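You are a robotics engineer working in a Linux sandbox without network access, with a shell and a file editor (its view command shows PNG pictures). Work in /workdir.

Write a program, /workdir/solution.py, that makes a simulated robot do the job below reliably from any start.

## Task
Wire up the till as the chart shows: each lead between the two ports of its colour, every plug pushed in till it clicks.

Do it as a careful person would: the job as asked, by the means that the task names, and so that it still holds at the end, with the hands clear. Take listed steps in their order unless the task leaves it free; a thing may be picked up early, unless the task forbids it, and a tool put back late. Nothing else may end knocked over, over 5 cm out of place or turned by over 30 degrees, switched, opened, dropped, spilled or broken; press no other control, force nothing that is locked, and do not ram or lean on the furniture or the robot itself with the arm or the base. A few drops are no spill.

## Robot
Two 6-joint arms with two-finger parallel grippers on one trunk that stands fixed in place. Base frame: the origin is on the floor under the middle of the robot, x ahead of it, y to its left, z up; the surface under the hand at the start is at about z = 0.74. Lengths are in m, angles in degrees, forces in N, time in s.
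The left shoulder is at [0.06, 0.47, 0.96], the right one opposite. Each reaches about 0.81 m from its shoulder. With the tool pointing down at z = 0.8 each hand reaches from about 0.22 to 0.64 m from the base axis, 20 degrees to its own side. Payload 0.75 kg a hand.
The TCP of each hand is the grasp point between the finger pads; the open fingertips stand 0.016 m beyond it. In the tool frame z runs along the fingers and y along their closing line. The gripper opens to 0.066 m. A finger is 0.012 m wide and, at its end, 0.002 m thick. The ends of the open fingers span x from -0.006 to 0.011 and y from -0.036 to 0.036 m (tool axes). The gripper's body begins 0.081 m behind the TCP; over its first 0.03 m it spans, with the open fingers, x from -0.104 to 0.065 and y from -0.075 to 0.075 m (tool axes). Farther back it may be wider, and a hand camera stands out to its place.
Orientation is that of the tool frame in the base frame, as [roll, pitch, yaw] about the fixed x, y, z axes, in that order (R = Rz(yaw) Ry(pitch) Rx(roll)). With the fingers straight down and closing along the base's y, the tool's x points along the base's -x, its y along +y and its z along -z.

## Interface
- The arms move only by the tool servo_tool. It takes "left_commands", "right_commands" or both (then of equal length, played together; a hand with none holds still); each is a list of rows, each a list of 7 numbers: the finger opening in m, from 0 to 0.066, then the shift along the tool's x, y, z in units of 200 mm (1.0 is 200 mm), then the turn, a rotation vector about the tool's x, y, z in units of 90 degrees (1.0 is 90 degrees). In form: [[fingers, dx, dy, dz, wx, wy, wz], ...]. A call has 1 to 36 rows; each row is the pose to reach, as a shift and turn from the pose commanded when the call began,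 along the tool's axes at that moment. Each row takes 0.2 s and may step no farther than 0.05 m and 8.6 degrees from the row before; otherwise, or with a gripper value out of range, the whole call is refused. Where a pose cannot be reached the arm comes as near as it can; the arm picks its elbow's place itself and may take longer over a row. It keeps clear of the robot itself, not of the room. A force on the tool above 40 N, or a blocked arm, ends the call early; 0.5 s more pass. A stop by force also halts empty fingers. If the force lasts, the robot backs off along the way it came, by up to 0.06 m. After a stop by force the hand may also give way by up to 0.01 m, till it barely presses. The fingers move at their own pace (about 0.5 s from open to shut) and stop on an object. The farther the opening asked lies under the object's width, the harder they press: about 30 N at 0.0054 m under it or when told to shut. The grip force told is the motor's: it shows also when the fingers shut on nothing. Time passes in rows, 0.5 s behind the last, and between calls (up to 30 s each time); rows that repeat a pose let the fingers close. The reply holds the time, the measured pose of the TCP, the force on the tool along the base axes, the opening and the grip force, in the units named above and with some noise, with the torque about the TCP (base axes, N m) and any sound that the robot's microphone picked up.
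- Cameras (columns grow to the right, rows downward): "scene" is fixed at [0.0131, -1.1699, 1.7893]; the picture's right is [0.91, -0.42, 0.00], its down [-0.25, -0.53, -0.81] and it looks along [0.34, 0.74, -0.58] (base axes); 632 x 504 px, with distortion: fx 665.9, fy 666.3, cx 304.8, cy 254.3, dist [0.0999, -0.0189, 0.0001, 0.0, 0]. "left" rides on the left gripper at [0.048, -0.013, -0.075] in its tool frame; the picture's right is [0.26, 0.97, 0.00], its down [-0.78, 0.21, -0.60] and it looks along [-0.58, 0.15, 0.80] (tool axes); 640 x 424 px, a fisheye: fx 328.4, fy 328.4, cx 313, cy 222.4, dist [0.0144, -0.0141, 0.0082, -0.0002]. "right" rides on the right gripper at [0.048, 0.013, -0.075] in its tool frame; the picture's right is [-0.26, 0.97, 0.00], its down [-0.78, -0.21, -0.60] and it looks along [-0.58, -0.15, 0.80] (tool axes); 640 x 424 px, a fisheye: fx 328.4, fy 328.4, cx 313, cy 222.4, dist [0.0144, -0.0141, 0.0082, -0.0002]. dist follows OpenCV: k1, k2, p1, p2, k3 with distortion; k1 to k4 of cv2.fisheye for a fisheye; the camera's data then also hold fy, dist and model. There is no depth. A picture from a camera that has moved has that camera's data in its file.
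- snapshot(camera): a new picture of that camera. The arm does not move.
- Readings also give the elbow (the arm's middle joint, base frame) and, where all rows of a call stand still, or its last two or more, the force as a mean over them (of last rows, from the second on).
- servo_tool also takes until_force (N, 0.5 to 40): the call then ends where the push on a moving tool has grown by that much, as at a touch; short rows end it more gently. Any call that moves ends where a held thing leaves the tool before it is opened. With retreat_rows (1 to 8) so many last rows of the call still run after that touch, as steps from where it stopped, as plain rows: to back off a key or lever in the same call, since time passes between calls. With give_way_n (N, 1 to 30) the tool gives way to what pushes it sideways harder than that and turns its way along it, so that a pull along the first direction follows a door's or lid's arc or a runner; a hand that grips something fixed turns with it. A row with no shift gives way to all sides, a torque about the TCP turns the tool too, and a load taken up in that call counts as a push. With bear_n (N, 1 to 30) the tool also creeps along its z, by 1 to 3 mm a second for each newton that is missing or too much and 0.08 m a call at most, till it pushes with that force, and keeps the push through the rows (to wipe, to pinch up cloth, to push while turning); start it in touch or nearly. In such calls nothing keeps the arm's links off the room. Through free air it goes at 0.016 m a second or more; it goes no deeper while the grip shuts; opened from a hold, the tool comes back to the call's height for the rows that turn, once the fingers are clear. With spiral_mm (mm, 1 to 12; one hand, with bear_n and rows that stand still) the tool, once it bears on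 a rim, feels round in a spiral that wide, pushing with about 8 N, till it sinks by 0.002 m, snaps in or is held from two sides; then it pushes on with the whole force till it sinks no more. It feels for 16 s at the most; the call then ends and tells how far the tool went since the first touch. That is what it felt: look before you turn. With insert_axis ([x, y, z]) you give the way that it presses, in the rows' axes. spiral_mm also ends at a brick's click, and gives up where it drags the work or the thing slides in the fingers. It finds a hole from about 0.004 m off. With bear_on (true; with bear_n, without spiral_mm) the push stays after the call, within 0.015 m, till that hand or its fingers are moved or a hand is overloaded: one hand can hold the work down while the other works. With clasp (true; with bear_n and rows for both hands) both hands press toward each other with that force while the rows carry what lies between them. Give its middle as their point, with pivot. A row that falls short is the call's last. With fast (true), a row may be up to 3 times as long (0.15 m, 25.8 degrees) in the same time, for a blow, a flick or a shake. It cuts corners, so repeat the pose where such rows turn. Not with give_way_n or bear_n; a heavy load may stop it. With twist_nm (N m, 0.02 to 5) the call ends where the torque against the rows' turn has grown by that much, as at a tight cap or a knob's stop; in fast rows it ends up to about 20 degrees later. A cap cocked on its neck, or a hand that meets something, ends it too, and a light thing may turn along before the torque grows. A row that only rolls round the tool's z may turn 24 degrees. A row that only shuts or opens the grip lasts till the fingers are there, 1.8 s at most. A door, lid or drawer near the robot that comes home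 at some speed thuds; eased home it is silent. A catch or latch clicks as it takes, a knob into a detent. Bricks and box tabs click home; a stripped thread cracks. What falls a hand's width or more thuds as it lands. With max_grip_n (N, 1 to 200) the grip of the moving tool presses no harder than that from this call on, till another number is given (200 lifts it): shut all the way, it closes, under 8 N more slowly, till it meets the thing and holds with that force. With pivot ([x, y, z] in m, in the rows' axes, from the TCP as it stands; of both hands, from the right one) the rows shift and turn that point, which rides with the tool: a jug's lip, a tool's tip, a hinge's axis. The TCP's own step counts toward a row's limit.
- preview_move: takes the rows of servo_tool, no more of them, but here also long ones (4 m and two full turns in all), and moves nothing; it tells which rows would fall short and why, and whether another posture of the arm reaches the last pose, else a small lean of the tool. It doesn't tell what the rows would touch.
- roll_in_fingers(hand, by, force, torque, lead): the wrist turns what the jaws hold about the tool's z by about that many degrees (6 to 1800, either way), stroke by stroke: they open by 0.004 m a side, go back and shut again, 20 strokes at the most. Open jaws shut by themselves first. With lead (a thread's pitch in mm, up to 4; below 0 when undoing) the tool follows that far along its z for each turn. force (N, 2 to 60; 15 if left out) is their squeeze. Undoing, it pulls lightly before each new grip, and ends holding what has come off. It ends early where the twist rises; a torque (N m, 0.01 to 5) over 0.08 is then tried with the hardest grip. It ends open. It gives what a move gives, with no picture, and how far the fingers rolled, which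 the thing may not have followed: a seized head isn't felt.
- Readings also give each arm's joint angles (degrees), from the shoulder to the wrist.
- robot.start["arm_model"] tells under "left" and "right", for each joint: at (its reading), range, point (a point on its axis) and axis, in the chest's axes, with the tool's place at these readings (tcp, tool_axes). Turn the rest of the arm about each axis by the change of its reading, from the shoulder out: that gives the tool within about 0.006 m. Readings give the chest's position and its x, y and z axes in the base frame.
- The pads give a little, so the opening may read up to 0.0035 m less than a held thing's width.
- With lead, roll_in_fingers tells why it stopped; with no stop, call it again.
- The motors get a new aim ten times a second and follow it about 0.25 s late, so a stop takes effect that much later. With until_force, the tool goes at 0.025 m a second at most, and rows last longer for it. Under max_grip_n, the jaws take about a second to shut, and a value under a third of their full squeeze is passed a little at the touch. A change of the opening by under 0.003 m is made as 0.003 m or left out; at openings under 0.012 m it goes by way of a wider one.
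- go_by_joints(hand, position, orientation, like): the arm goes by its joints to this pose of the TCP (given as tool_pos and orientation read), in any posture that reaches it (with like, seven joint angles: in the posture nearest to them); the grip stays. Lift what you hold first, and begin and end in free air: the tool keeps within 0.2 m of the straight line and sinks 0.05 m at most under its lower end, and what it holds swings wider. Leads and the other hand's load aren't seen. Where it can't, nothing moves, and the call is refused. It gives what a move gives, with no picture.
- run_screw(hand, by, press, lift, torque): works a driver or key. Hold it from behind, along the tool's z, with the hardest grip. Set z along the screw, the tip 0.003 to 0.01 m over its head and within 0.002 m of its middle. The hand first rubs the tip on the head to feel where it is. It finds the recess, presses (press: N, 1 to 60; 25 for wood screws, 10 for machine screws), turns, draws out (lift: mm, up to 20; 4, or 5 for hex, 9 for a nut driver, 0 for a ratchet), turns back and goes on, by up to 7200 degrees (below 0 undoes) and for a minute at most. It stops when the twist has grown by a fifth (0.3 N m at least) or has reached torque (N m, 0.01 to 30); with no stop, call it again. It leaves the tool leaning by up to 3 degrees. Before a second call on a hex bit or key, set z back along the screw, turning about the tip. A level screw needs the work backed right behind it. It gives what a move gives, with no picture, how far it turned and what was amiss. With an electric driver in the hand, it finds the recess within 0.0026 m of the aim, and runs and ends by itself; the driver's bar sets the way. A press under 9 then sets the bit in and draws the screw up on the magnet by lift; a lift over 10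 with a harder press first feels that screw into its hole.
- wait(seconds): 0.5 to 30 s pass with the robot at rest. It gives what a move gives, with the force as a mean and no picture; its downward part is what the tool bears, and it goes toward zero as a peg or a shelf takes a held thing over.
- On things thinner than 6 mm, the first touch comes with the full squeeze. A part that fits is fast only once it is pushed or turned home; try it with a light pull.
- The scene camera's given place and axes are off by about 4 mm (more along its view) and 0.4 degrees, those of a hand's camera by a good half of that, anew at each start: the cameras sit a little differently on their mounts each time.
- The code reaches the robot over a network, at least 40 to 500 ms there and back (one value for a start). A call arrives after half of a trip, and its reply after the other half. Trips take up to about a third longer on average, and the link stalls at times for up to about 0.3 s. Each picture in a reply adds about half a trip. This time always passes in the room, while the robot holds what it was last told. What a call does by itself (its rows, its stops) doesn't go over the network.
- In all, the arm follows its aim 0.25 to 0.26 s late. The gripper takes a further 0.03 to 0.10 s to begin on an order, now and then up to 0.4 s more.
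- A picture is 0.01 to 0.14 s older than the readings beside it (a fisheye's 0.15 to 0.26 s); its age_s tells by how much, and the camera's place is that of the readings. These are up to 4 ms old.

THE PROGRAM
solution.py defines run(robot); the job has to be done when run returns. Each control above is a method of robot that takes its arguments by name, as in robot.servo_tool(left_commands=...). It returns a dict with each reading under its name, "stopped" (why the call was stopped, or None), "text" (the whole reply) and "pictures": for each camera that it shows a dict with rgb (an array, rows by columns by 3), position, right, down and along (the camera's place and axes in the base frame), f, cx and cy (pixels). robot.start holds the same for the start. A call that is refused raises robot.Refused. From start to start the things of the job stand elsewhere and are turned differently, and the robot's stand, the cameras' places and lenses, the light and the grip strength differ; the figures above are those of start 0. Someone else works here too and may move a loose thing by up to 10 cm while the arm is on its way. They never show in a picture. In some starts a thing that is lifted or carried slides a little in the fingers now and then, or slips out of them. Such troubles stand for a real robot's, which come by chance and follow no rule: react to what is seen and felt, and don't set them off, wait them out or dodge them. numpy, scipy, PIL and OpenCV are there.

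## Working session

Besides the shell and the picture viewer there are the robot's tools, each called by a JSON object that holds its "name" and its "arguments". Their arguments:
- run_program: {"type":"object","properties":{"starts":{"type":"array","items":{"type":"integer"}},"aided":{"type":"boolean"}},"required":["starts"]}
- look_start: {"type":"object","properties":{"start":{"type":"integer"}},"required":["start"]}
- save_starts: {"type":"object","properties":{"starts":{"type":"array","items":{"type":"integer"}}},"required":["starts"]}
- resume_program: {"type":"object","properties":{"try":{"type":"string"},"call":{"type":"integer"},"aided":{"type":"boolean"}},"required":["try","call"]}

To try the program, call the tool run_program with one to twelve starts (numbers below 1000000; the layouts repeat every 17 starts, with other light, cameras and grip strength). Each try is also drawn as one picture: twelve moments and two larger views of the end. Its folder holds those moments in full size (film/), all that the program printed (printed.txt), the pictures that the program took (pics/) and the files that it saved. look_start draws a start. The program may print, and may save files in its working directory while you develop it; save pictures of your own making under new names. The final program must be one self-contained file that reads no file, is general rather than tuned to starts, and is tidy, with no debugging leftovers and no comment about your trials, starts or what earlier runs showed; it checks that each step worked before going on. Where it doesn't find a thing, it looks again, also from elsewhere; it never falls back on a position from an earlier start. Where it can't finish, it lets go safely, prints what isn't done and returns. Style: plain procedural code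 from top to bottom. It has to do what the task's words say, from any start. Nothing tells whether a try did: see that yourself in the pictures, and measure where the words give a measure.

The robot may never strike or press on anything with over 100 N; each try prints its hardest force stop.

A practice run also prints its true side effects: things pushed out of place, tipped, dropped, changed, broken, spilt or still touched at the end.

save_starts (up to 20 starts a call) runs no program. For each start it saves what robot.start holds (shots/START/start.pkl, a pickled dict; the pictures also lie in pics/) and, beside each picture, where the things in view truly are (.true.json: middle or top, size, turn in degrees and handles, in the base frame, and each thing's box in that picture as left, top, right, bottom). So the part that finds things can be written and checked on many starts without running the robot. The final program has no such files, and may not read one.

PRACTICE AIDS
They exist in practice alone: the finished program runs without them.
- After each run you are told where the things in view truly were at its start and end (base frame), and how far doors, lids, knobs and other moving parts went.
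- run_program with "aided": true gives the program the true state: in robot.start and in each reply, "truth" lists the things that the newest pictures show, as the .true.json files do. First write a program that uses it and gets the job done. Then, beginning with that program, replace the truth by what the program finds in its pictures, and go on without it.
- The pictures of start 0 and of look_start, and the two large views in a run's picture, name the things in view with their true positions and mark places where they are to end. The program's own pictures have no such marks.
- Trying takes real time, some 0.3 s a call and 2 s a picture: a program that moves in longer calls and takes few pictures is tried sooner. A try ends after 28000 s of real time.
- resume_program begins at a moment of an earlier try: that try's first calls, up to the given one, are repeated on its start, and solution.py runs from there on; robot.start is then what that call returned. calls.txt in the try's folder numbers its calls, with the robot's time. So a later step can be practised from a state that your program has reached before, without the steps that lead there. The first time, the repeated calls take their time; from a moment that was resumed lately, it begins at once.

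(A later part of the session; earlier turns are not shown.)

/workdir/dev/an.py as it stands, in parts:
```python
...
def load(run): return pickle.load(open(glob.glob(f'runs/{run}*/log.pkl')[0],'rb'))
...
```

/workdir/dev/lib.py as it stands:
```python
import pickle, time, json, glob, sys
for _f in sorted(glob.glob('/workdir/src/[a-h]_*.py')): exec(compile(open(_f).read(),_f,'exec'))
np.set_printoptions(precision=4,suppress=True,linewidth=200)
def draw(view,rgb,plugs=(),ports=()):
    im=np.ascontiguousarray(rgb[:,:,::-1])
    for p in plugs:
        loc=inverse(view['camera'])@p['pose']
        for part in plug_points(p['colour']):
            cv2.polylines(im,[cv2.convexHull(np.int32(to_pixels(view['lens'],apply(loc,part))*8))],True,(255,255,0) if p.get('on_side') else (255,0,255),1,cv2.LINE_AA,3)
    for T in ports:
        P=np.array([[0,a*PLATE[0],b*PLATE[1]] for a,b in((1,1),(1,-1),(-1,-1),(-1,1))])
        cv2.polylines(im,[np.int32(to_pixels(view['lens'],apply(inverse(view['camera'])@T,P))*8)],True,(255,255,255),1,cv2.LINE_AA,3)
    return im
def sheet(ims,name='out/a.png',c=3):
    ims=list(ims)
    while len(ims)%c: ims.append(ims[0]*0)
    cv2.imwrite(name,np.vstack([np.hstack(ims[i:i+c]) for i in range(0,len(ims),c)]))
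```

```bash
cd /workdir; cat src/b_vision.py; cat dev/an.py dev/v.py dev/t41.py dev/t49.py dev/p.sh dev/ed.py; ls runs | tail -12; df -h /workdir | tail -1
```

```text
# ---------------------------------------------------------------- pictures

def wood_gain(rgb):
    """Gains for red, green and blue that give the table top its usual colour."""
    hue, sat, value = cv2.split(cv2.cvtColor(np.float32(rgb) / 255, cv2.COLOR_RGB2HSV))
    wood = np.float32(rgb[(hue > 22) & (hue < 44) & (sat > 0.18) & (sat < 0.62) & (value > 0.25) & (value < 0.95)])
    return WOOD / WOOD[1] / np.median(wood / wood[:, 1:2], axis=0) if len(wood) > 2000 else np.ones(3)


def fisheye(lens, angle):
    k, a2 = lens["dist"], angle * angle
    return 1 + a2 * (k[0] + a2 * (k[1] + a2 * (k[2] + a2 * k[3])))


def to_rays(lens, pixels):
    flat = (pixels - [lens["cx"], lens["cy"]]) / [lens["f"], lens["fy"]]
    angle = radius = np.linalg.norm(flat, axis=-1, keepdims=True)
    for _ in range(4):
        angle = radius / fisheye(lens, angle)
    return np.concatenate([unit(flat) * np.sin(angle), np.cos(angle)], axis=-1)


def to_pixels(lens, points):
    angle = np.arccos(np.clip(unit(points)[..., 2:], -1, 1))
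    return unit(points[..., :2]) * angle * fisheye(lens, angle) * [lens["f"], lens["fy"]] + [lens["cx"], lens["cy"]]


def sample(image, pixels, outside=0.0):
    return ndimage.map_coordinates(np.float32(image), [pixels[..., 1], pixels[..., 0]], order=1, cval=outside)


def outline(image, mask, colour):
    """Points on the rim of a colour's patches, to a fraction of a pixel, with their outward directions."""
    rows, cols = np.nonzero(mask & ~ndimage.binary_erosion(mask, border_value=1))
    down, right = np.gradient(cv2.GaussianBlur(np.float32(mask), (0, 0), 1.2))
    out = -np.c_[right[rows, cols], down[rows, cols]]
    keep = np.linalg.norm(out, axis=1) > 0.08
    points, out = np.c_[cols, rows][keep].astype(float), unit(out[keep])
    tint = cv2.GaussianBlur(image @ np.float32(TINT[colour]), (0, 0), 0.6)
    steps = np.linspace(-3, 3, 13)
    for _ in range(2):
        across = sample(tint, points[:, None] + steps[:, None] * out[:, None])
        low = across[:, -3:].mean(axis=1)
        rise = np.maximum(across[:, :3].mean(axis=1) - low, 1e-3)
        share = np.clip((across - low[:, None]) / rise[:, None], -0.1, 1.1)
        move = 0.5 * (share.sum(axis=1) - share[:, 0] / 2 - share[:, -1] / 2) - 3
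        points = points + np.clip(move, -2, 2)[:, None] * out
    keep = (rise > 10) & (abs(move) < 0.7) & (points > 4).all(axis=1) & (points < np.array(mask.shape[::-1]) - 5).all(axis=1)
    return points[keep], out[keep]


def make_view(hand, picture):
    arm = ARM[hand]
    lens = {key: picture[key] for key in ("f", "fy", "cx", "cy", "dist")}
    image = np.float32(picture["rgb"] * arm["gain"])
    hue, sat, value = cv2.split(cv2.cvtColor(cv2.GaussianBlur(image, (0, 0), 0.7) / 255, cv2.COLOR_RGB2HSV))
    view = {"hand": hand, "lens": lens, "mask": {}, "edges": {}, "sat": sat, "value": value,
            "wood": (hue > 20) & (hue < 46) & (sat > 0.28) & (value > 0.12),
            "joints": joints_for(hand, camera_pose(picture) @ inverse(arm["mount"]))}
    for colour, (first, last, least) in HUE.items():
        strength = sat * value * (((hue - first) % 360 < last - first) & (sat > least))
        mask = strength > np.maximum(0.07, 0.4 * cv2.dilate(strength, np.ones((11, 11))))
        points, out = outline(image, mask, colour)
        rays = to_rays(lens, points)
        view["mask"][colour] = mask
        view["edges"][colour] = rays, unit(to_rays(lens, points + out) - rays)
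    coloured = np.any(list(view["mask"].values()), axis=0)
    view["covered"] = {colour: ndimage.binary_dilation(coloured & ~mask, iterations=2) & ~mask for colour, mask in view["mask"].items()}
    view["camera"] = true_camera(hand, view["joints"])
    return view


# ---------------------------------------------------------------- fitting plugs and ports to outlines

def box_distance(points, half, rounding):
    over = abs(points) - np.array(half) + rounding
    return np.linalg.norm(np.maximum(over, 0), axis=-1) + np.minimum(over.max(axis=-1), 0) - rounding


def plug_distance(colour, points):
    behind = -points[..., 0] - BODY[colour][0]
    cone = np.hypot(points[..., 1], points[..., 2]) - BOOT[1] + (BOOT[1] - BOOT[2]) * behind / BOOT[0]
    boot = np.maximum(cone, np.maximum(behind - BOOT[0], -behind - 0.002))
    return np.minimum(box_distance(points, BODY[colour], ROUNDING), boot)


def slope(distance, points):
    return unit(np.stack([distance(points + d) - distance(points - d) for d in np.eye(points.shape[1]) * 2e-4], axis=1))


def plug_rim(colour, eye, rays):
    """For each ray: by how much it misses the plug, where it comes nearest, and the outward direction there."""
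    depth, span = -rays @ eye, 0.03
    for count in (21, 7, 7):
        trials = depth[:, None] + np.linspace(-span, span, count)
        miss = plug_distance(colour, eye + trials[..., None] * rays[:, None])
        depth, span = trials[np.arange(len(rays)), miss.argmin(axis=1)], 2 * span / (count - 1)
    points = eye + depth[:, None] * rays
    out = slope(lambda p: plug_distance(colour, p), points)
    out = unit(out - rays * np.sum(out * rays, axis=1, keepdims=True))
    on_plug = points[:, 0] > 0.002 - BODY[colour][0] - BOOT[0]
    return np.where(on_plug, miss.min(axis=1) + 0.0008 * depth, 1.0), points, out


def plate_distance(colour, points):
    return np.maximum(box_distance(points, PLATE[:2], PLATE[2]), -box_distance(points, HOLE[colour][:2], HOLE[colour][2]))


def plate_rim(colour, eye, rays):
    depth = -eye[0] / np.maximum(rays[:, 0], 1e-3)
    points = eye + depth[:, None] * rays
    flat = np.c_[np.zeros(len(rays)), slope(lambda p: plate_distance(colour, p), points[:, 1:])]
    out = unit(np.cross(np.cross([1, 0, 0], flat), rays))
    lean = np.sum(out * flat, axis=1)
    return plate_distance(colour, points[:, 1:]) * abs(lean) - 0.0009 * depth, points, out * np.sign(lean)[:, None]


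def fit(view, colour, rim, guess, spread, gates=(6, 4, 3, 2, 1.5, 1.5), start=None):
    """Moves a pose till its shape lies on the colour's outline. The spread tells how far (m) and by how
    many degrees it may be off the guess, along its own axes. Gives the pose and the length of rim matched (m)."""
    rays, outs = view["edges"][colour]
    pose = guess if start is None else start
    toward = apply(inverse(view["camera"]), pose[:3, 3])
    near = (np.linalg.norm(np.cross(rays, toward), axis=1) < 0.036) & (rays @ toward > 0)
    rays, outs = rays[near], outs[near]
    pixel = np.linalg.norm(toward) / view["lens"]["f"]
    firmness = 1 / (np.array(spread) * [1, 1, 1, RAD, RAD, RAD]) ** 2
    if len(rays) < 12:
        return pose, 0.0
    for gate in gates:
        camera = inverse(pose) @ view["camera"]
        miss, points, out = rim(colour, camera[:3, 3], rays @ camera[:3, :3].T)
        agrees = np.sum(out * (outs @ camera[:3, :3].T), axis=1) > 0.7
        weight = agrees * np.clip(1 - (miss / pixel / gate) ** 2, 0, 1) ** 2
        rows = np.c_[out, np.cross(points, out)]
        weighted = rows.T * weight / (0.8 * pixel) ** 2
        off = frame_twist(inverse(guess) @ pose)
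        pose = pose @ twist_frame(np.linalg.solve(weighted @ rows + np.diag(firmness), weighted @ miss - firmness * off))
    return pose, np.sum(weight > 0.2) * pixel


def plug_points(colour):
    """Points whose hulls make up a plug's body and its boot."""
    corners = np.array(np.meshgrid([-1, 1], [-1, 1], [-1, 1])).reshape(3, -1).T
    body = (corners[:, None] * (np.array(BODY[colour]) - 0.002 * (1 - np.eye(3)))).reshape(-1, 3)
    ring = np.array([[0, np.cos(a), np.sin(a)] for a in np.arange(8) * np.pi / 4])
    back = np.array([-BODY[colour][0], 0, 0])
    return body, np.vstack([back + ring * BOOT[1], back - [BOOT[0], 0, 0] + ring * BOOT[2]])


def lying_plug(colour, x, y, yaw, on_side):
    return frame([x, y, TABLE_Z + BODY[colour][1 if on_side else 2]], rot_z(yaw) @ rot_x(on_side * np.pi / 2))


def draw_hull(shape, pixels):
    canvas = np.zeros(shape, np.uint8)
    cv2.fillConvexPoly(canvas, cv2.convexHull(np.int32(np.round(pixels * 8))), 1, shift=3)
    return canvas


def match_plug(view, colour, spot, free):
    """The likeliest poses of a plug lying near a spot on the table, by matching its silhouette to the free mask."""
    eye, step = view["camera"][:3, 3], 0.001
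    along = unit(spot - eye)
    right = unit(np.cross(along, view["camera"][:3, 1]))
    axes = np.array([right, np.cross(along, right)])
    grid = (np.stack(np.meshgrid(np.arange(101), np.arange(101)), axis=-1) - 50) * step
    patch = sample(np.maximum(free, 0.4 * view["covered"][colour]), to_pixels(view["lens"], apply(inverse(view["camera"]), spot + grid @ axes)))
    found = []
    for on_side in (False, True)[:1 + (colour != "red")]:
        for yaw in np.arange(0, 360, 12) * RAD:
            pose = lying_plug(colour, *spot[:2], yaw, on_side)
            ways = [apply(pose, part) - eye for part in plug_points(colour)]
            body, boot = [draw_hull((71, 71), (w * ((spot - eye) @ along / (w @ along))[:, None]) @ axes.T / step + 35) for w in ways]
            whole = body | boot
            pattern = np.float32(whole) + 1.5 * (whole - body) - 0.8 * (cv2.dilate(whole, np.ones((7, 7))) - whole)
            _, score, _, best = cv2.minMaxLoc(cv2.matchTemplate(patch, np.float32(pattern), cv2.TM_CCORR))
            way = spot + (np.array(best) - 15) * step @ axes - eye
            place = eye + way * (spot[2] - eye[2]) / way[2]
            found.append((score / pattern.clip(0).sum(), on_side, lying_plug(colour, *place[:2], yaw, on_side)))
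    return sorted(found, key=lambda f: -f[0])


def plug_look(view, colour, pose):
    """How well a plug at this pose explains the picture: the share of its body and of its boot in its colour,
    and its silhouette. What another lead covers is left out of the count, up to a part."""
    mask, covered = view["mask"][colour], view["covered"][colour]
    local = inverse(view["camera"]) @ pose
    body, boot = [draw_hull(mask.shape, to_pixels(view["lens"], apply(local, part))) > 0 for part in plug_points(colour)]
    shares = [mask[part].sum() / max((part & ~covered).sum(), 0.6 * part.sum(), 1) for part in (body, boot & ~body)]
    return shares[0], shares[1] if (boot & ~body).any() else 1.0, body | boot


def find_plugs(view, colour, rough=False):
    """The plugs of a colour that lie on the table, each as a dict with its pose. Rough: the camera's pose is still in doubt."""
    bridged = cv2.morphologyEx(np.uint8(view["mask"][colour]), cv2.MORPH_CLOSE, cv2.getStructuringElement(cv2.MORPH_ELLIPSE, (21, 21)))
    free = view["mask"][colour] | (bridged > 0) & view["covered"][colour]
    eye, turn = view["camera"][:3, 3], view["camera"][:3, :3]
    thickness = cv2.distanceTransform(np.uint8(free), cv2.DIST_L2, 5)
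    rows, cols = np.nonzero((thickness > 2.5) & (thickness >= cv2.dilate(thickness, np.ones((7, 7)))))
    rays = to_rays(view["lens"], np.c_[cols, rows].astype(float)) @ turn.T
    depth = (TABLE_Z + 0.0065 - eye[2]) / np.minimum(rays[:, 2], -1e-3)
    spots, radius = eye + rays * depth[:, None], thickness[rows, cols] * depth / view["lens"]["f"]
    likely = (radius > 0.0042) & (radius < 0.017) & (depth < 0.5) & (rays[:, 2] < -0.3) & (spots[:, 0] < 0.72)
    spread = (0.02, 0.02, 0.02, 4, 4, 20) if rough else (0.01, 0.01, 0.002, 4, 3, 20)
    plugs, tried = [], []
    for i in sorted(np.nonzero(likely)[0], key=lambda i: -radius[i]):
        if not free[rows[i], cols[i]] or any(np.linalg.norm(spots[i] - t) < 0.012 for t in tried):
            continue
        tried.append(spots[i])
        matches, fits = match_plug(view, colour, spots[i], free), []
        for score, on_side, guess in matches:
            if score < max(0.5, matches[0][0] - 0.12) or len(fits) == 4:
                break
            if any(on_side == f["on_side"] and guess[:3, 0] @ f["pose"][:3, 0] > 0.8 for f in fits):
                continue
            order = [0, 2, 1, 3, 5, 4] if on_side else range(6)
            pose, rim = fit(view, colour, plug_rim, guess, np.array(spread)[order])
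            body, boot, shape = plug_look(view, colour, pose)
            shown = 1 - min(0.35, (view["covered"][colour] & shape).sum() / max(shape.sum(), 1))
            off = abs(pose[2, 3] - guess[2, 3]) / spread[2]
            fits.append({"colour": colour, "pose": pose, "on_side": on_side, "rim": rim, "filled": body, "shown": shown, "shape": shape,
                         "merit": rim / 0.11 + body + 0.5 * boot - 0.02 * off ** 2 - 0.04 * on_side})
        best = max(fits, key=lambda f: f["merit"], default=None)
        if best and min(best["rim"] / 0.045, best["filled"] / 0.7, free[best["shape"]].mean() / 0.6) > best["shown"]:
            shape = best.pop("shape")
            free &= ~shape
            around = ndimage.binary_dilation(shape, iterations=6) & ~ndimage.binary_dilation(shape, iterations=2)
            if (view["wood"] | view["covered"][colour])[around].mean() > 0.35:
                plugs.append(best)
    return plugs


def find_ports(view, colour, rough=False):
    """The poses of the empty ports of a colour that are wholly in sight."""
    eye, turn = view["camera"][:3, 3], view["camera"][:3, :3]
    labels, _ = ndimage.label(view["mask"][colour])
    ports = []
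    for label, box in enumerate(ndimage.find_objects(labels), 1):
        patch = labels[box] == label
        if not 80 < patch.sum() < 12000:
            continue
        pixels = np.argwhere(patch)[:, ::-1] + [box[1].start, box[0].start]
        hull = cv2.convexHull(np.int32(pixels))
        area = cv2.contourArea(hull) + cv2.arcLength(hull, True) / 2
        ray = turn @ to_rays(view["lens"], pixels.mean(axis=0))
        if not 0.5 < patch.sum() / area < 0.99 or ray[0] < 0.2:
            continue
        fits = []
        for yaw in (0, -25 * RAD, 25 * RAD):
            facing = max(ray @ rot_z(yaw)[:, 0], 0.1)
            place = eye + ray * view["lens"]["f"] * np.sqrt(4 * PLATE[0] * PLATE[1] * facing / area)
            if abs(place[2] - PORT_Z) > 0.06 or not 0.3 < place[0] < 0.75:
                continue
            if not rough:
                place = eye + ray * (PORT_Z - eye[2]) / ray[2] if ray[2] < -0.25 else place
            spread = (0.03, 0.03, 0.03, 4, 4, 15) if rough else (0.02, 0.02, 0.002, 0.3, 0.3, 15)
            pose, rim = fit(view, colour, plate_rim, frame(place, rot_z(yaw)), spread, (8, 5, 3, 2, 1.5, 1.5))
            whole = (cv2.arcLength(hull, True) + 2 * np.sqrt(np.pi * max(area - patch.sum(), 0))) * gap(pose, view["camera"]) / view["lens"]["f"]
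            fits.append((rim / whole, pose))
        share, pose = max(fits, key=lambda f: f[0], default=(0, None))
        if share > 0.55 and abs(pose[2, 3] - PORT_Z) < (0.04 if rough else 0.008) and plate_look(view, colour, pose):
            ports.append(pose)
    return ports


def plate_look(view, colour, pose):
    """Whether the picture shows this colour all over the plate, but neither in its hole nor around it."""
    grid = np.array(np.meshgrid(np.linspace(-0.018, 0.018, 25), np.linspace(-0.014, 0.014, 21))).reshape(2, -1).T
    seen = sample(view["mask"][colour], to_pixels(view["lens"], apply(inverse(view["camera"]) @ pose, np.c_[np.zeros(len(grid)), grid])))
    distance, hole = plate_distance(colour, grid), box_distance(grid, HOLE[colour][:2], HOLE[colour][2]) < -0.0015
    return seen[distance < -0.0015].mean() > 0.88 and seen[hole].mean() < 0.5 and seen[(distance > 0.0015) & ~hole].mean() < 0.25


# ---------------------------------------------------------------- calibration

def group_sightings(views, rough):
    """Gathers what the views show into landmarks: (height, [(view, place in its camera's frame), ...])."""
    marks = []
    for view in views:
        view["camera"] = true_camera(view["hand"], view["joints"])
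        for colour in COLOURS:
            sights = [("port", PORT_Z, pose) for pose in find_ports(view, colour, rough)]
            sights += [("plug", TABLE_Z + BODY[colour][1 if p["on_side"] else 2], p["pose"])
                       for p in find_plugs(view, colour, rough) if p["filled"] > 0.88 and p["rim"] > 0.07]
            for kind, height, pose in sights:
                sight = (view, apply(inverse(view["camera"]), pose[:3, 3]))
                marks.append({"kind": (kind, colour), "height": height, "sights": [sight]})
    return marks


def mark_place(mark):
    return np.median([apply(true_camera(view["hand"], view["joints"]), local) for view, local in mark["sights"]], axis=0)


def merge_marks(marks, reach):
    """Joins sightings of one kind from different views, the nearest first."""
    marks = [dict(mark, place=mark_place(mark)) for mark in marks]
    while True:
        pairs = [(np.linalg.norm(a["place"] - b["place"]) / reach[a["kind"][0]], i, j)
                 for i, a in enumerate(marks) for j, b in enumerate(marks[:i])
                 if a["kind"] == b["kind"] and not any(u is v for u, _ in a["sights"] for v, _ in b["sights"])]
        if not pairs or min(pairs)[0] > 1:
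            return marks
        _, i, j = min(pairs)
        other = marks.pop(i)
        marks[j]["sights"] = marks[j]["sights"] + other["sights"]
        marks[j]["place"] = mark_place(marks[j])


def adjust(views, marks):
    """Finds the arms' errors that make all sightings of each landmark agree."""
    spread = np.r_[np.array([1, 0.7, 0.7, 3, 2, 3]) * RAD, [0.0012] * 3, [0.2 * RAD] * 3, [0.003] * 3, [0.4 * RAD] * 2]
    sights = [(k, next(i for i, v in enumerate(views) if v is view), local)
              for k, mark in enumerate(marks) for view, local in mark["sights"]]
    which, where, local = (np.array(column) for column in zip(*sights))
    heights = np.array([mark["height"] for mark in marks])
    sure = np.array([0.0005 if mark["kind"][0] == "port" else 0.001 for mark in marks])
    ranges = np.linalg.norm(local, axis=1, keepdims=True)
    ways = local / ranges

    def misfit(x):
        errors = dict(zip(HANDS, x.reshape(2, -1) * spread))
        cameras = np.array([true_camera(v["hand"], v["joints"], errors[v["hand"]]) for v in views])[where]
        places = np.einsum("nij,nj->ni", cameras[:, :3, :3], local) + cameras[:, :3, 3]
        along = np.einsum("nij,nj->ni", cameras[:, :3, :3], ways)
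        outer = along[:, :, None] * along[:, None, :]
        root = (np.eye(3) - outer) / (0.0003 + 0.0015 * ranges[..., None]) + outer / (0.15 * ranges[..., None] ** 2)
        info, pull = np.zeros((len(marks), 3, 3)), np.zeros((len(marks), 3))
        info[:, 2, 2], pull[:, 2] = 1 / sure ** 2, heights / sure ** 2
        np.add.at(info, which, root @ root)
        np.add.at(pull, which, np.einsum("nij,nj->ni", root @ root, places))
        best = np.linalg.solve(info, pull[..., None])[..., 0]
        return np.r_[np.einsum("nij,nj->ni", root, places - best[which]).ravel(), (best[:, 2] - heights) / sure, x]

    x = np.concatenate([ARM[hand]["errors"] / spread for hand in HANDS])
    for loss in ("soft_l1", "cauchy"):
        x = least_squares(misfit, x, loss=loss, f_scale=2.0, max_nfev=25).x
    for hand, errors in zip(HANDS, x.reshape(2, -1) * spread):
        ARM[hand]["errors"] = errors


def calibrate(views):
    """Works out the arms' errors from the plugs and ports in the views. Gives the landmarks."""
    sightings = group_sightings(views, True)
    adjust(views, sightings)
    adjust(views, merge_marks(sightings, {"port": 0.05, "plug": 0.015}))
    adjust(views, merge_marks(sightings, {"port": 0.03, "plug": 0.012}))
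    marks = merge_marks(group_sightings(views, False), {"port": 0.02, "plug": 0.008})
    adjust(views, marks)
    for view in views:
        view["camera"] = true_camera(view["hand"], view["joints"])
    return marks


exec(open('dev/lib.py').read())
def jac(hand,q):
    T=pose_for(hand,q); J=np.zeros((6,6))
    for j in range(6):
        U=pose_for(hand,q+np.eye(6)[j]*1e-5)
        J[:3,j]=(U[:3,3]-T[:3,3])/1e-5; J[3:,j]=Rotation.from_matrix(U[:3,:3]@T[:3,:3].T).as_rotvec()/1e-5
    return J
def table(L):
    ARM.update(L[1]['state']['ARM']); R=[]
    cmd={h:read_pose(L[0],h) for h in HANDS}; last={h:joints_for(h,cmd[h]) for h in HANDS}
    for i,d in enumerate(L):
        if d['call']!='servo_tool': continue
        for h in HANDS:
            if h+'_commands' not in d['kw']: continue
            row=np.array(d['kw'][h+'_commands'][-1]); T=read_pose(d,h); q=joints_for(h,T)
            mine=d['state']['ARM'][h]['aim']@twist_frame(np.r_[row[1:4]*0.2,row[4:]*np.pi/2])
            cmd[h]=T if 'measured one' in d['text'] else cmd[h]@twist_frame(np.r_[row[1:4]*0.2,row[4:]*np.pi/2])
            W=np.r_[d.get(h+'_mean force',d[h+'_ft_force']),d[h+'_ft_torque']]
            R.append(dict(i=i,h=h,q=q,mv=q-last[h],dq=joints_for(h,mine)-q,dq2=joints_for(h,cmd[h])-q,tau=-jac(h,q).T@W,W=W,n=len(d['kw'][h+'_commands']),T=T)); last[h]=q
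    return R
def jw(hand,q):
    f=lambda q: backed(pose_for(hand,q),ARM[hand]['tool'])[:3,3]
    return np.array([(f(q+np.eye(6)[j]*1e-5)-f(q))/1e-5 for j in range(3)]).T
def load(run): return pickle.load(open(glob.glob(f'runs/{run}*/log.pkl')[0],'rb'))
def setstate(S):
    ARM.update(S['ARM']); FACES.clear(); FACES.update(S['FACES']); LOOSE.update(S['LOOSE']); MISSES[:]=S['MISSES']; PORTS[:]=S['PORTS']
def getview(L,i):
    setstate(L[i]['state']); (h,p),=L[i]['pictures'].items(); p=dict(p); p['rgb']=cv2.imdecode(p['png'],1); return make_view(h,p),p['rgb']
def overlay(v,rgb,c,plugs=(),ports=(),box=(60,300,150,470),k=2,edges=True):
    im=cv2.resize(np.ascontiguousarray(np.uint8(np.clip(255*(rgb[box[0]:box[1],box[2]:box[3],::-1]/255.)**0.7,0,255))),None,fx=k,fy=k,interpolation=cv2.INTER_CUBIC)
    def px(P): return np.int32(((to_pixels(v['lens'],P)-[box[2],box[0]]+0.5)*k-0.5)*8)
    C=inverse(v['camera'])
    if edges:
        for p in px(v['edges'][c][0]): cv2.circle(im,tuple(int(x) for x in p),4,(255,255,255),-1,cv2.LINE_AA,3)
    for T in plugs:
        for part in plug_points(c): cv2.polylines(im,[cv2.convexHull(px(apply(C@T,part)))],True,(255,0,255),1,cv2.LINE_AA,3)
    for T in ports:
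        for a,b in (PLATE[:2],HOLE[c][:2]):
            cv2.polylines(im,[px(apply(C@T,np.array([[0,a*s,b*t] for s,t in((1,1),(1,-1),(-1,-1),(-1,1))])))],True,(0,255,255),1,cv2.LINE_AA,3)
    return im
def pp(T): return f"{(T[:3,3]*1000).round(1)} {Rotation.from_matrix(T[:3,:3]).as_euler('xyz',degrees=True).round(1)}"
# view logged pictures: dev/v.py RUN i j k ...
exec(open('dev/an.py').read())
L=load(sys.argv[1]); ims=[]
for i in map(int,sys.argv[2:]):
    while not L[i]['pictures']: i+=1
    v,rgb=getview(L,i); rgb=np.uint8(255*(rgb/255.)**0.75)
    im=draw(v,rgb,[p for ps in LOOSE.values() for p in ps],[port_pose(p) for p in PORTS if p['device'] in FACES and apply(inverse(v['camera']),port_pose(p)[:3,3])[2]>0.02])
    cv2.putText(im,f'{i} {v["hand"]}',(5,20),0,0.7,(255,255,255),2); ims.append(im)
sheet(ims,c=min(len(ims),2 if len(ims)<=4 else 3))
exec(open('dev/an.py').read())
def dump(run,a,b):
    L=load(run); setstate(L[a]['state'])
    for i in range(a,b+1):
        d=L[i]
        if d['call']!='servo_tool': print(i,d['call']); continue
        h=list(d['kw'])[0].split('_')[0]; T=read_pose(d,h); rows=np.array(d['kw'][h+'_commands'])
        aim0=d['state']['ARM'][h]['aim']; aim1=aim0@twist_frame(np.r_[rows[-1,1:4]*0.2,rows[-1,4:]*np.pi/2])
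        print(i,h,len(rows),'rows o',rows[-1,0],pp(T),'q',(joints_for(h,T)/RAD).round(1),'aimq',(joints_for(h,aim1)/RAD).round(1),'F',d[h+'_ft_force'],[l[:230] for l in d['text'].split('\n') if 'reach' in l or 'stopped' in l or 'commanded' in l])
dump(sys.argv[1],int(sys.argv[2]),int(sys.argv[3]))
# when do devices jump?
exec(open('dev/an.py').read())
for path in sys.argv[1:]:
    L=pickle.load(open(path+'/log.pkl','rb')); last={}
    for i,d in enumerate(L):
        for t in d.get('truth',[]) if d['pictures'] else []:
            if 'plug' in t['name'] or 'lead' in t['name']: continue
            c=np.array(t['centre'])
            if t['name'] in last and np.linalg.norm(c-last[t['name']][1])>0.008: print(path,t['name'],last[t['name']],'->',i,c,t['yaw'])
            last[t['name']]=(i,c,t['yaw'])
    del L
#!/bin/bash
# print the newest (or given) run's output
cd /workdir; d=$(ls -d runs/${1}* | tail -1); echo $d; sed -E 's/ \(\[0.619, -0.083.*//' $d/printed.txt | cut -c1-${2:-230}
import re
def sub(path, old, new):
    path='/workdir/src/'+path; s=open(path).read(); assert s.count(old)==1,(path,old,s.count(old)); open(path,'w').write(s.replace(old,new))
def cut(path, name, new):
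    path='/workdir/src/'+path; s=open(path).read(); m=re.search(r'^def '+name+r'\(.*?(?=^def |^# ----|\Z)',s,re.S|re.M); assert m,name
    open(path,'w').write(s[:m.start()]+(new.strip('\n')+'\n\n\n' if new else '')+s[m.end():])
038_start3
039_start3
040_start3
041_start3
042_start3
043_start3
044_start10
044_start14
044_start2
044_start3
044_start4
044_start5
/dev/vda        252G  4.3G   77G   6% /
```

```bash
cd /workdir; python dev/t49.py runs/044_start10; python dev/t41.py 044_start10 50 80 | cut -c1-260; sed -n 1,70p runs/044_start10/printed.txt | cut -c1-220
```

```text
runs/044_start10 cash drawer (56, array([0.62 , 0.208, 0.785]), -77.0) -> 63 [0.601 0.203 0.785] -81.0
runs/044_start10 cash drawer (125, array([0.601, 0.203, 0.785]), -81.0) -> 138 [0.588 0.213 0.785] -87.0
50 snapshot
51 right 6 rows o 0.031 [ 445.6 -121.   757.5] [-179.     2.8   59.8] q [ 42.1  50.5  69.    0.1  63.5 162.3] aimq [ 42.3  51.1  69.4  -0.1  63.2 162.6] F [-1.9, -1.0, 3.2] []
52 right 3 rows o 0.031 [ 445.1 -121.5  755.9] [-179.     2.9   59.8] q [ 42.1  50.6  69.1   0.1  63.3 162.3] aimq [ 42.3  51.5  69.5  -0.2  62.8 162.6] F [-2.3, 0.1, 7.3] []
53 right 3 rows o 0.031 [ 445.4 -121.4  755.7] [-179.5    2.9   59.3] q [ 42.3  50.6  69.2  -0.4  63.1 163.2] aimq [ 42.2  51.7  69.4  -0.3  62.4 162.8] F [3.1, 4.0, 12.7] []
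54 right 5 rows o 0.0 [ 447.  -122.1  755.7] [-179.7    2.8   59.3] q [ 42.2  50.7  69.1  -0.6  63.  163.2] aimq [ 42.2  51.7  69.4  -0.3  62.4 162.8] F [-6.6, -7.7, 8.7] []
55 right 6 rows o 0.0 [ 448.5 -114.7  810.4] [-179.6    2.    59.5] q [ 42.5  45.9  66.8  -0.2  69.3 163.1] aimq [ 42.2  43.4  67.7  -0.5  69.5 163. ] F [3.2, 6.3, -10.5] []
56 snapshot
57 right 17 rows o 0.0 [ 358.1 -150.   810.3] [-179.9   -0.6  135.7] q [46.8 29.4 97.9  0.8 52.7 90.6] aimq [47.1 28.6 98.8  1.3 53.3 88.6] F [23.2, 24.5, -9.2] []
58 right 7 rows o 0.0 [ 351.9 -153.8  766. ] [-178.9   -1.   137.3] q [46.8 34.4 99.6  1.4 47.1 88.6] aimq [47.1 35.9 99.5  1.4 47.5 88.4] F [16.1, 19.2, 2.3] []
59 right 3 rows o 0.0 [ 350.7 -154.5  758.9] [-178.1   -1.   137.5] q [46.9 35.5 99.3  1.3 47.2 88.5] aimq [47.2 36.3 98.9  1.4 47.1 88.4] F [8.7, 8.9, 2.6] []
60 right 2 rows o 0.0 [ 351.3 -154.2  757.6] [-178.1   -1.   137.6] q [46.9 35.8 99.1  1.3 47.1 88.3] aimq [47.  36.1 98.9  1.4 46.9 88.4] F [6.0, 5.8, 2.3] []
61 right 5 rows o 0.029 [ 348.8 -157.   756.2] [-177.1   -0.9  138.5] q [46.9 35.9 99.1  1.1 47.9 87.6] aimq [47.  36.1 98.9  1.4 46.9 88.4] F [5.2, 4.9, 8.6] []
62 right 6 rows o 0.029 [ 344.2 -166.5  811.6] [-173.9   -0.9  139.5] q [46.6 29.3 98.1  0.7 58.7 86.7] aimq [46.7 26.6 97.4  1.  57.  87.8] F [2.2, 1.8, -5.6] []
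63 snapshot
64 right 21 rows o 0.03 [ 276.  -463.4  997.3] [179.3  -3.3 178.7] q [  1.  -23.7 125.6   0.8  81.3   2.2] aimq [  1.4 -25.9 126.9   0.1  81.5   3.9] F [9.6, 1.5, 1.8] []
65 left 27 rows o 0.025 [389.  -61.1 819.3] [153.6  19.2  42.2] q [ 53.7  46.9  69.5  24.3  36.9 -95.7] aimq [ 53.7  46.8  70.2  25.2  36.1 -96.4] F [-7.7, 10.9, 4.1] []
66 snapshot
67 left 5 rows o 0.025 [390.5 -82.5 783.2] [152.7  19.8  43.6] q [ 55.   53.7  64.1  24.2  33.9 -93.3] aimq [ 55.3  54.7  63.1  23.8  34.  -92.4] F [-6.5, 9.4, 4.8] []
68 snapshot
69 left 6 rows o 0.025 [391.7 -93.9 765.3] [153.4  20.3  44.3] q [ 55.5  58.1  58.7  23.6  35.  -91.4] aimq [ 55.8  58.3  59.2  23.4  34.5 -91.9] F [-9.5, 14.3, 3.3] []
70 left 3 rows o 0.025 [391.  -95.1 764.2] [153.1  20.2  44.2] q [ 55.7  58.2  58.8  23.5  34.5 -91.3] aimq [ 55.9  59.1  58.3  23.3  34.4 -91.6] F [-5.6, 8.7, 4.2] []
71 left 3 rows o 0.025 [390.2 -96.6 763.8] [152.7  19.7  43.4] q [ 55.9  58.4  58.5  23.1  34.4 -91.7] aimq [ 55.9  59.2  58.2  23.2  34.4 -92.1] F [-2.1, 6.0, 4.9] []
72 left 5 rows o 0.0 [390.4 -96.9 764.1] [152.6  19.7  43.4] q [ 55.9  58.4  58.5  23.1  34.3 -91.7] aimq [ 55.9  59.2  58.2  23.2  34.4 -92.1] F [-2.3, 5.2, 5.6] []
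73 left 2 rows o 0.0 [391.6 -98.4 767.3] [152.   19.9  43.4] q [ 55.9  58.1  58.5  23.3  33.9 -91.8] aimq [ 56.   59.1  58.1  23.   34.1 -91.6] F [4.3, -2.5, 5.2] []
74 left 5 rows o 0.0261 [390.5 -99.4 766.6] [151.9  19.9  43.3] q [ 56.   58.2  58.5  23.3  33.7 -91.8] aimq [ 56.   59.1  58.1  23.   34.1 -91.6] F [2.3, -2.5, 1.7] []
75 left 6 rows o 0.0261 [388.6 -64.  824.4] [151.8  19.7  43.4] q [ 54.1  45.8  71.2  24.6  34.  -94.4] aimq [ 54.   44.4  71.3  24.7  34.1 -94.6] F [6.5, -8.0, -5.9] []
76 snapshot
77 left 27 rows o 0.03 [292.6 454.1 995.3] [178.6   4.  174.6] q [  5.1 -25.3 127.3  -1.4  74.    0.1] aimq [  5.4 -26.1 126.6  -2.7  75.3   0.7] F [8.8, -1.2, 1.4] []
78 right 21 rows o 0.031 [ 308.3 -335.6  820.3] [ 176.9   25.6 -113.3] q [  12.8    2.9  145.9   53.    28.4 -101.4] aimq [  13.     3.6  146.1   52.    28.  -100.4] F [3.3, -1.0, 5.3] []
79 snapshot
80 right 5 rows o 0.031 [ 318.6 -313.5  778.3] [ 177.1   25.3 -114.8] q [  17.9   14.1  143.8   73.    21.3 -117. ] aimq [  18.    14.4  143.9   74.7   21.1 -118.7] F [-7.5, -4.2, 4.8] []
[44]    survey -> left [-2.4 -0.4  0.2  2.6  3.9  2.5] [-0.6  0.3 -0.7] [-0.02 -0.04 -0.02] [1.1 1.8 0. ] [-0.02  0.15] | right [ 1.5 -0.2 -0.7 -0.  -2.1 -1. ] [ 1.   0.9 -0.8] [-0.16  0.02 -0.02] [-1.1 -1.8 -1.9] [-0.11
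      cash drawer [477.6 185.5 785.3] [ 0.   0.  14.6]
      printer [518.8 -55.3 785.3] [ 0.   0.  -1.2]
      till [ 496.7 -280.1  785.3] [0.  0.  1.6]
      scale [ 520.4 -543.6  785.3] [ 0.   0.  -3.7]
      yellow [ 445.2 -105.5  746.7] [  -0.6   -1.7 -118.4]
      yellow [403.6 -82.6 744.9] [  -0.9   -2.5 -118.1]
      red [286.7 -12.8 746.4] [   2.     1.2 -119.6]
      red [328.  -37.9 745.3] [  -0.9   -1.9 -120.6]
      blue [ 328.4 -301.   743. ] [-6.9 -4.2 69.5]
      blue SIDE [ 284.7 -278.2  746.4] [75.3 -2.4 62.3]
      green SIDE [ 346.2 -223.6  747.9] [89.5 -0.1 48.8]
      green SIDE [ 280.2 -185.5  748.2] [83.6  4.2 71.5]
[44] t=123.3 pick yellow [ 445.2 -105.5  746.7] [  -0.6   -1.7 -118.4] right t10 l0 REV a-4 s14 -> None 4.1
[47]    sight -> yellow [ 444.8 -106.   747.1] [  -0.2    0.  -117.5] rim 0.071 [([0.399, -0.093, 0.746], 151.0, 90), ([0.441, -0.116, 0.746], 151.0, 90)]
[50]    sight -> yellow [ 444.1 -105.9  746.6] [  -2.6   -0.  -117.9] rim 0.090 [([0.399, -0.093, 0.746], 151.0, 90), ([0.441, -0.116, 0.746], 151.0, 90)]
[56]    check_load -> True [-1.  -0.4 11.9] tilt -1.0 side False firm True w 0.0158
[56]    pick -> [-1.  -0.4 11.9] tilt -1.0 side False firm True w 0.0158
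[56] t=184.8 lay_down [-1.  -0.4 11.9] tilt -1.0 side False firm True w 0.0158
[63]    lay_down -> ['yellow [400.3 -86.5 747.4] [  -0.2   -1.5 -122.8]', 'red [327.8 -39.2 745.5] [  -0.8    0.6 -121.7]', 'red [288.3 -15.  746. ] [   2.8    2.1 -125. ]', 'blue [ 328.4 -301.   743. ] [-6.9 -4.2 69.5]'
[63] t=198.3 pick yellow [400.3 -86.5 747.4] [  -0.2   -1.5 -122.8] left t25 l20 a-4 s8 -> cash drawer 1.4
[66]    sight -> yellow [402.9 -84.5 747.5] [   0.7    2.5 -120.8] rim 0.081 [([0.399, -0.095, 0.746], 146.0, 90), ([0.32, -0.113, 0.746], -153.0, 90)]
[68]    sight -> yellow [402.9 -84.7 747.2] [   0.4    1.7 -121. ] rim 0.073 [([0.399, -0.095, 0.746], 146.0, 90), ([0.32, -0.113, 0.746], -153.0, 90)]
Trying again: the fingers did not shut on the yellow plug alone.
[76] t=227.5 pick blue [ 328.4 -301.   743. ] [-6.9 -4.2 69.5] right t25 l0 a-4 s14 -> till 0.0
[79]    sight -> blue [ 327.4 -298.1  745.1] [-0.2  0.2 68. ] rim 0.078 [([0.275, -0.283, 0.746], -28.0, 90), ([0.32, -0.305, 0.746], -23.0, 90)]
[81]    sight -> blue [ 327.2 -298.3  745. ] [-0.6 -0.9 67.9] rim 0.074 [([0.275, -0.283, 0.746], -28.0, 90), ([0.32, -0.305, 0.746], -23.0, 90)]
[86]    check_load -> True [-0.1 -0.3 15.4] tilt 24.1 side False firm True w 0.016
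[86]    pick -> [-0.1 -0.3 15.4] tilt 24.1 side False firm True w 0.016
[86] t=253.3 plug_in right till blue room 20
[90]    check_load -> True [-0.4 -0.6 16.2] tilt 22.4 side False firm True w 0.016
[90]    check_port -> True [ 494.7 -210.6  785.9] [0. 0. 2.] tip [-40.3   0.8   2.3]
[92]    check_load -> True [-0.1 -0.5 15.7] tilt 22.8 side False firm True w 0.016
[92]    check_port -> True [ 494.8 -210.9  785.9] [0.  0.  2.2] tip [-27.2   1.6   2.4]
[103]    TOUCH till blue right 1.4,0.2,-0.3(1.7) => False
   [107] !! stopped=None heard=snap []
[107]    PRESS till blue right 4.0(3.0) 6.0(5.0) 8.2(5.0) 9.5(5.0) [ 9.5  0.5 -1.5] [-4. -7.  1.] 6 => True
          TRUE depth 8.5 y -0.0 z 0.785 plug yaw 0.0 tilt 89 dev [0.59, -0.29] 0.0
[113]    plug_in -> True
[113] t=318.5 pick yellow [403.1 -84.7 748.1] [   1.8    2.7 -119.8] left t30 l10 a-9 s14 -> cash drawer 2.0
[116]    sight -> yellow [402.7 -86.  746.7] [   1.2    1.2 -119.9] rim 0.064 [([0.399, -0.095, 0.746], 147.0, 90), ([0.32, -0.113, 0.746], -153.0, 90)]
[118]    sight -> yellow [403.1 -86.4 746.7] [   0.2    0.5 -120.6] rim 0.050 [([0.399, -0.095, 0.746], 147.0, 90), ([0.32, -0.113, 0.746], -153.0, 90)]
[125]    check_load -> True [-4.4  0.9 20.1] tilt 29.6 side False firm True w 0.0161
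[125]    pick -> [-4.4  0.9 20.1] tilt 29.6 side False firm True w 0.0161
[125] t=346.9 plug_in left cash drawer yellow room 22
   [126] !! stopped=stopped in row 5 (left hand): the force on the tool passed its limit at 40 N (the readings are from after the stop); the commanded pose is now the measured one heard=None ['stopped in row 5 (left hand
Trying again: the left arm was held up.
[126] t=348.9 lay_down [-4.4  0.9 20.1] tilt 29.6 side False firm True w 0.0161
   [133] !! stopped=None heard=None ["left hand out of reach, approached as far as the arm can: row 2 (row 2: the arm would meet the robot's body; short by 0.013 m and 0.0 degrees)"]
Trying again: the left arm was held up.
[135] t=369.5 pick red [289.5 -13.2 747.6] [   0.7    1.2 -122.2] right t10 l10 a-4 s14 -> till 1.9
[138]    sight -> red [286.2 -14.6 744.7] [  -1.1    0.8 -121. ] rim 0.079 [([0.286, -0.019, 0.746], 148.0, 90), ([0.327, -0.044, 0.746], 153.0, 90)]
[141]    sight -> red [286.8 -14.9 745.4] [   2.6    1.4 -120.2] rim 0.077 [([0.286, -0.019, 0.746], 148.0, 90), ([0.327, -0.044, 0.746], 153.0, 90)]
Trying again: the fingers did not shut on the red plug alone.
[148] t=400.6 pick red [327.  -37.6 745.7] [  -0.1    1.7 -114.5] right t10 l-10 a-4 s14 -> printer 2.6
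[151]    sight -> red [325.7 -37.7 745.8] [  -5.4    1.8 -117.2] rim 0.081 [([0.287, -0.019, 0.746], 148.0, 90), ([0.327, -0.044, 0.746], 153.0, 90)]
[153]    sight -> red [326.9 -37.1 746.4] [   0.9    0.9 -116.3] rim 0.076 [([0.287, -0.019, 0.746], 148.0, 90), ([0.327, -0.044, 0.746], 153.0, 90)]
[160]    check_load -> True [-2.7 -0.4 17.3] tilt 12.2 side False firm True w 0.012
[160]    pick -> [-2.7 -0.4 17.3] tilt 12.2 side False firm True w 0.012
[160] t=428.7 plug_in right printer red room 6
[163]    check_load -> True [-2.2 -0.1 16.2] tilt 9.9 side False firm True w 0.0118
[163]    check_port -> True [517.6 -56.3 785.4] [ 0.   0.  -0.7] tip [-40.1  -0.6   4.8]
[165]    check_load -> True [-2.4 -0.2 16.7] tilt 8.8 side False firm True w 0.0118
[165]    check_port -> True [516.6 -55.9 785.5] [ 0.   0.  -0.7] tip [-25.    0.7   0.9]
[171]    TOUCH printer red right -2.7,-0.0,0.3(1.6) => False
   [175] !! stopped=None heard=snap []
[175]    PRESS printer red right 1.6(3.0) 5.3(5.0) 8.9(5.0) 10.4(5.0) [10.4 -3.1 -1. ] [ 1. -4. -0.] 19 => True
          TRUE depth 10.0 y 1.2 z 0.785 plug yaw -2.0 tilt 90 dev [0.605, -0.072] -1.0
[181]    plug_in -> True
[181] t=484.7 pick yellow [369.7  -9.5 747.3] [ -0.2   4.1 -24.5] left t30 l0 a-9 s14 -> cash drawer 0.4
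```

```bash
cd /workdir; ls runs/044_start10 runs/044_start10/film; cat > /tmp/a.py <<'E'
exec(open('dev/an.py').read())
L=load('044_start10')
for i,d in enumerate(L[:200]):
    for t in d.get('truth',[]) if d['pictures'] else []:
        if 'drawer' in t['name']: print(i,d.get('time_s'),t['name'],t['centre'],t['yaw'],t.get('size'))
E
python /tmp/a.py
```

```text
runs/044_start10:
calls.txt
film
film.png
log.pkl
pics
printed.txt
solution.py

runs/044_start10/film:
00_0s.png
01_41s.png
02_86s.png
03_158s.png
04_238s.png
05_296s.png
06_421s.png
07_529s.png
08_739s.png
09_1026s.png
10_1141s.png
11_1267s.png
0 0.0 cash drawer [0.62, 0.208, 0.785] -77.0 [0.25, 0.284, 0.09]
5 None cash drawer [0.62, 0.208, 0.785] -77.0 [0.25, 0.284, 0.09]
7 None cash drawer [0.62, 0.208, 0.785] -77.0 [0.25, 0.284, 0.09]
16 None cash drawer [0.62, 0.208, 0.785] -77.0 [0.25, 0.284, 0.09]
18 None cash drawer [0.62, 0.208, 0.785] -77.0 [0.25, 0.284, 0.09]
20 None cash drawer [0.62, 0.208, 0.785] -77.0 [0.25, 0.284, 0.09]
22 None cash drawer [0.62, 0.208, 0.785] -77.0 [0.25, 0.284, 0.09]
24 None cash drawer [0.62, 0.208, 0.785] -77.0 [0.25, 0.284, 0.09]
26 None cash drawer [0.62, 0.208, 0.785] -77.0 [0.25, 0.284, 0.09]
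38 None cash drawer [0.62, 0.208, 0.785] -77.0 [0.25, 0.284, 0.09]
40 None cash drawer [0.62, 0.208, 0.785] -77.0 [0.25, 0.284, 0.09]
42 None cash drawer [0.62, 0.208, 0.785] -77.0 [0.25, 0.284, 0.09]
44 None cash drawer [0.62, 0.208, 0.785] -77.0 [0.25, 0.284, 0.09]
47 None cash drawer [0.62, 0.208, 0.785] -77.0 [0.25, 0.284, 0.09]
50 None cash drawer [0.62, 0.208, 0.785] -77.0 [0.25, 0.284, 0.09]
56 None cash drawer [0.62, 0.208, 0.785] -77.0 [0.25, 0.284, 0.09]
63 None cash drawer [0.601, 0.203, 0.785] -81.0 [0.25, 0.284, 0.09]
66 None cash drawer [0.601, 0.203, 0.785] -81.0 [0.25, 0.284, 0.09]
68 None cash drawer [0.601, 0.203, 0.785] -81.0 [0.25, 0.284, 0.09]
76 None cash drawer [0.601, 0.203, 0.785] -81.0 [0.25, 0.284, 0.09]
79 None cash drawer [0.601, 0.203, 0.785] -81.0 [0.25, 0.284, 0.09]
81 None cash drawer [0.601, 0.203, 0.785] -81.0 [0.25, 0.284, 0.09]
86 None cash drawer [0.601, 0.203, 0.785] -81.0 [0.25, 0.284, 0.09]
90 None cash drawer [0.601, 0.203, 0.785] -81.0 [0.25, 0.284, 0.09]
92 None cash drawer [0.601, 0.203, 0.785] -81.0 [0.25, 0.284, 0.09]
108 None cash drawer [0.601, 0.203, 0.785] -81.0 [0.25, 0.284, 0.09]
116 None cash drawer [0.601, 0.203, 0.785] -81.0 [0.25, 0.284, 0.09]
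118 None cash drawer [0.601, 0.203, 0.785] -81.0 [0.25, 0.284, 0.09]
125 None cash drawer [0.601, 0.203, 0.785] -81.0 [0.25, 0.284, 0.09]
138 None cash drawer [0.588, 0.213, 0.785] -87.0 [0.25, 0.284, 0.09]
141 None cash drawer [0.588, 0.213, 0.785] -87.0 [0.25, 0.284, 0.09]
148 None cash drawer [0.588, 0.213, 0.785] -87.0 [0.25, 0.284, 0.09]
151 None cash drawer [0.588, 0.213, 0.785] -87.0 [0.25, 0.284, 0.09]
153 None cash drawer [0.588, 0.213, 0.785] -87.0 [0.25, 0.284, 0.09]
160 None cash drawer [0.588, 0.213, 0.785] -87.0 [0.25, 0.284, 0.09]
163 None cash drawer [0.588, 0.213, 0.785] -87.0 [0.25, 0.284, 0.09]
165 None cash drawer [0.588, 0.213, 0.785] -87.0 [0.25, 0.284, 0.09]
176 None cash drawer [0.588, 0.213, 0.785] -87.0 [0.25, 0.284, 0.09]
181 None cash drawer [0.588, 0.213, 0.785] -87.0 [0.25, 0.284, 0.09]
184 None cash drawer [0.588, 0.213, 0.785] -87.0 [0.25, 0.284, 0.09]
187 None cash drawer [0.588, 0.213, 0.785] -87.0 [0.25, 0.284, 0.09]
190 None cash drawer [0.588, 0.213, 0.785] -87.0 [0.25, 0.284, 0.09]
192 None cash drawer [0.588, 0.213, 0.785] -87.0 [0.25, 0.284, 0.09]
199 None cash drawer [0.588, 0.213, 0.785] -87.0 [0.25, 0.284, 0.09]
```

```bash
cd /workdir; python dev/v.py 044_start10 44 47 56 63 116 125; python dev/t41.py 044_start10 119 138 | cut -c1-260
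```

```text
119 left 6 rows o 0.031 [400.8 -91.7 761.3] [162.6  26.3  47.7] q [ 52.4  64.9  44.8  28.1  50.5 -90.1] aimq [ 52.6  65.3  45.   28.4  50.8 -90.6] F [-11.8, 16.1, 3.2] []
120 left 3 rows o 0.031 [399.3 -91.9 759.1] [163.1  26.5  47.5] q [ 52.4  65.4  44.1  28.4  51.3 -90.3] aimq [ 52.7  66.1  44.1  28.3  50.8 -90.3] F [-12.1, 16.3, 4.8] []
121 left 3 rows o 0.031 [399.7 -92.1 758.9] [163.1  26.8  47.8] q [ 52.3  65.5  44.2  28.7  51.1 -90.3] aimq [ 52.9  66.   45.1  28.3  50.1 -90.4] F [10.9, -7.8, 8.1] []
122 left 3 rows o 0.031 [399.4 -92.1 759.2] [162.9  26.5  47.5] q [ 52.4  65.3  44.4  28.4  50.9 -90.4] aimq [ 53.2  64.5  45.4  27.9  49.8 -90.5] F [-0.1, 2.7, 2.4] []
123 left 5 rows o 0.0 [397.8 -93.5 758.9] [162.6  26.3  47. ] q [ 52.7  65.3  44.4  28.3  50.7 -90.6] aimq [ 53.2  64.5  45.4  27.9  49.8 -90.5] F [10.8, -11.4, -0.1] []
124 left 5 rows o 0.0 [402.8 -88.6 805.8] [163.7  25.6  47.8] q [ 52.2  61.   43.4  25.6  56.5 -87. ] aimq [ 53.2  57.8  44.1  26.5  55.4 -87.3] F [3.0, 3.7, -9.0] []
125 snapshot
126 left 36 rows o 0.0 [405.9 -80.1 819.1] [166.4  25.3  52.8] q [ 51.8  59.   44.3  23.8  58.3 -81.7] aimq [ 62.5  38.6  86.4 -39.2  48.1  93.7] F [-13.3, 18.0, 1.0] ['stopped in row 5 (left hand): the force on the tool passed its limit at 40 N (the readings 
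127 left 36 rows o 0.0 [296.6 105.3 828.9] [-178.7   29.5 -170.2] q [ 69.8  25.1 107.6 -40.4  47.7 107.2] aimq [ 70.8  23.3 108.2 -40.   47.9 107. ] F [14.8, -11.6, -10.6] []
128 left 6 rows o 0.0 [288.6 108.6 806.3] [-176.3   30.2 -166.7] q [ 71.   27.2 110.2 -44.6  44.6 116.4] aimq [ 71.4  27.6 110.7 -43.9  44.5 115.8] F [6.1, -0.3, 2.7] []
129 left 6 rows o 0.0 [281.7 105.7 764.1] [-176.2   28.8 -167.6] q [ 71.4  33.  110.4 -47.7  39.5 121.2] aimq [ 71.4  33.8 109.8 -47.9  40.1 121.6] F [2.0, 4.0, 4.1] []
130 left 3 rows o 0.0 [283.1 106.5 761.3] [-176.7   29.2 -167.4] q [ 71.4  33.7 109.9 -48.   40.1 121.7] aimq [ 71.2  34.2 109.7 -48.2  40.  122. ] F [-0.7, 7.2, 4.5] []
131 left 2 rows o 0.0 [283.2 106.3 761.4] [-176.7   29.2 -167.4] q [ 71.4  33.7 109.9 -48.   40.1 121.7] aimq [ 71.3  34.2 109.5 -48.1  40.1 121.8] F [-1.2, 6.8, 5.2] []
132 left 5 rows o 0.029 [282.3 106.3 760.5] [-176.7   29.2 -167.3] q [ 71.5  33.8 109.9 -48.   40.1 122. ] aimq [ 71.3  34.2 109.5 -48.1  40.1 121.8] F [-1.2, 3.7, 4.2] []
133 left 6 rows o 0.029 [271.2 105.5 777. ] [-177.1   29.2 -167.2] q [ 73.1  31.2 110.3 -45.4  42.7 120.4] aimq [ 76.4  24.1 109.6 -41.5  48.3 117.5] F [3.6, -9.2, -7.1] ["left hand out of reach, approached as far as the arm can: row 2 (row 2: the arm would me
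134 left 2 rows o 0.029 [271.  105.8 777.1] [-177.1   29.2 -167.2] q [ 73.1  31.1 110.4 -45.4  42.7 120.5] aimq [ 73.3  29.8 109.9 -45.3  42.7 120.3] F [2.9, -8.0, -7.1] []
135 left 5 rows o 0.029 [249.7 103.1 815.2] [-177.4   29.6 -167.5] q [ 76.4  25.4 110.8 -41.3  48.3 117.6] aimq [ 76.5  24.1 109.7 -41.   48.6 117.5] F [1.2, -2.4, -6.2] []
136 left 27 rows o 0.03 [290.7 458.3 999.6] [177.1   3.3 174.4] q [  5.4 -25.4 126.5  -3.   75.6   0.5] aimq [  5.4 -26.1 126.6  -2.6  75.3   0.5] F [8.0, -1.5, 0.7] []
137 right 33 rows o 0.027 [293.8  -9.1 818.2] [168.6  13.4  52.8] q [  66.2   54.7   50.    -8.    90.9 -167. ] aimq [  66.4   54.4   49.5   -8.1   91.1 -167.3] F [-9.0, -20.7, 1.1] []
138 snapshot
```

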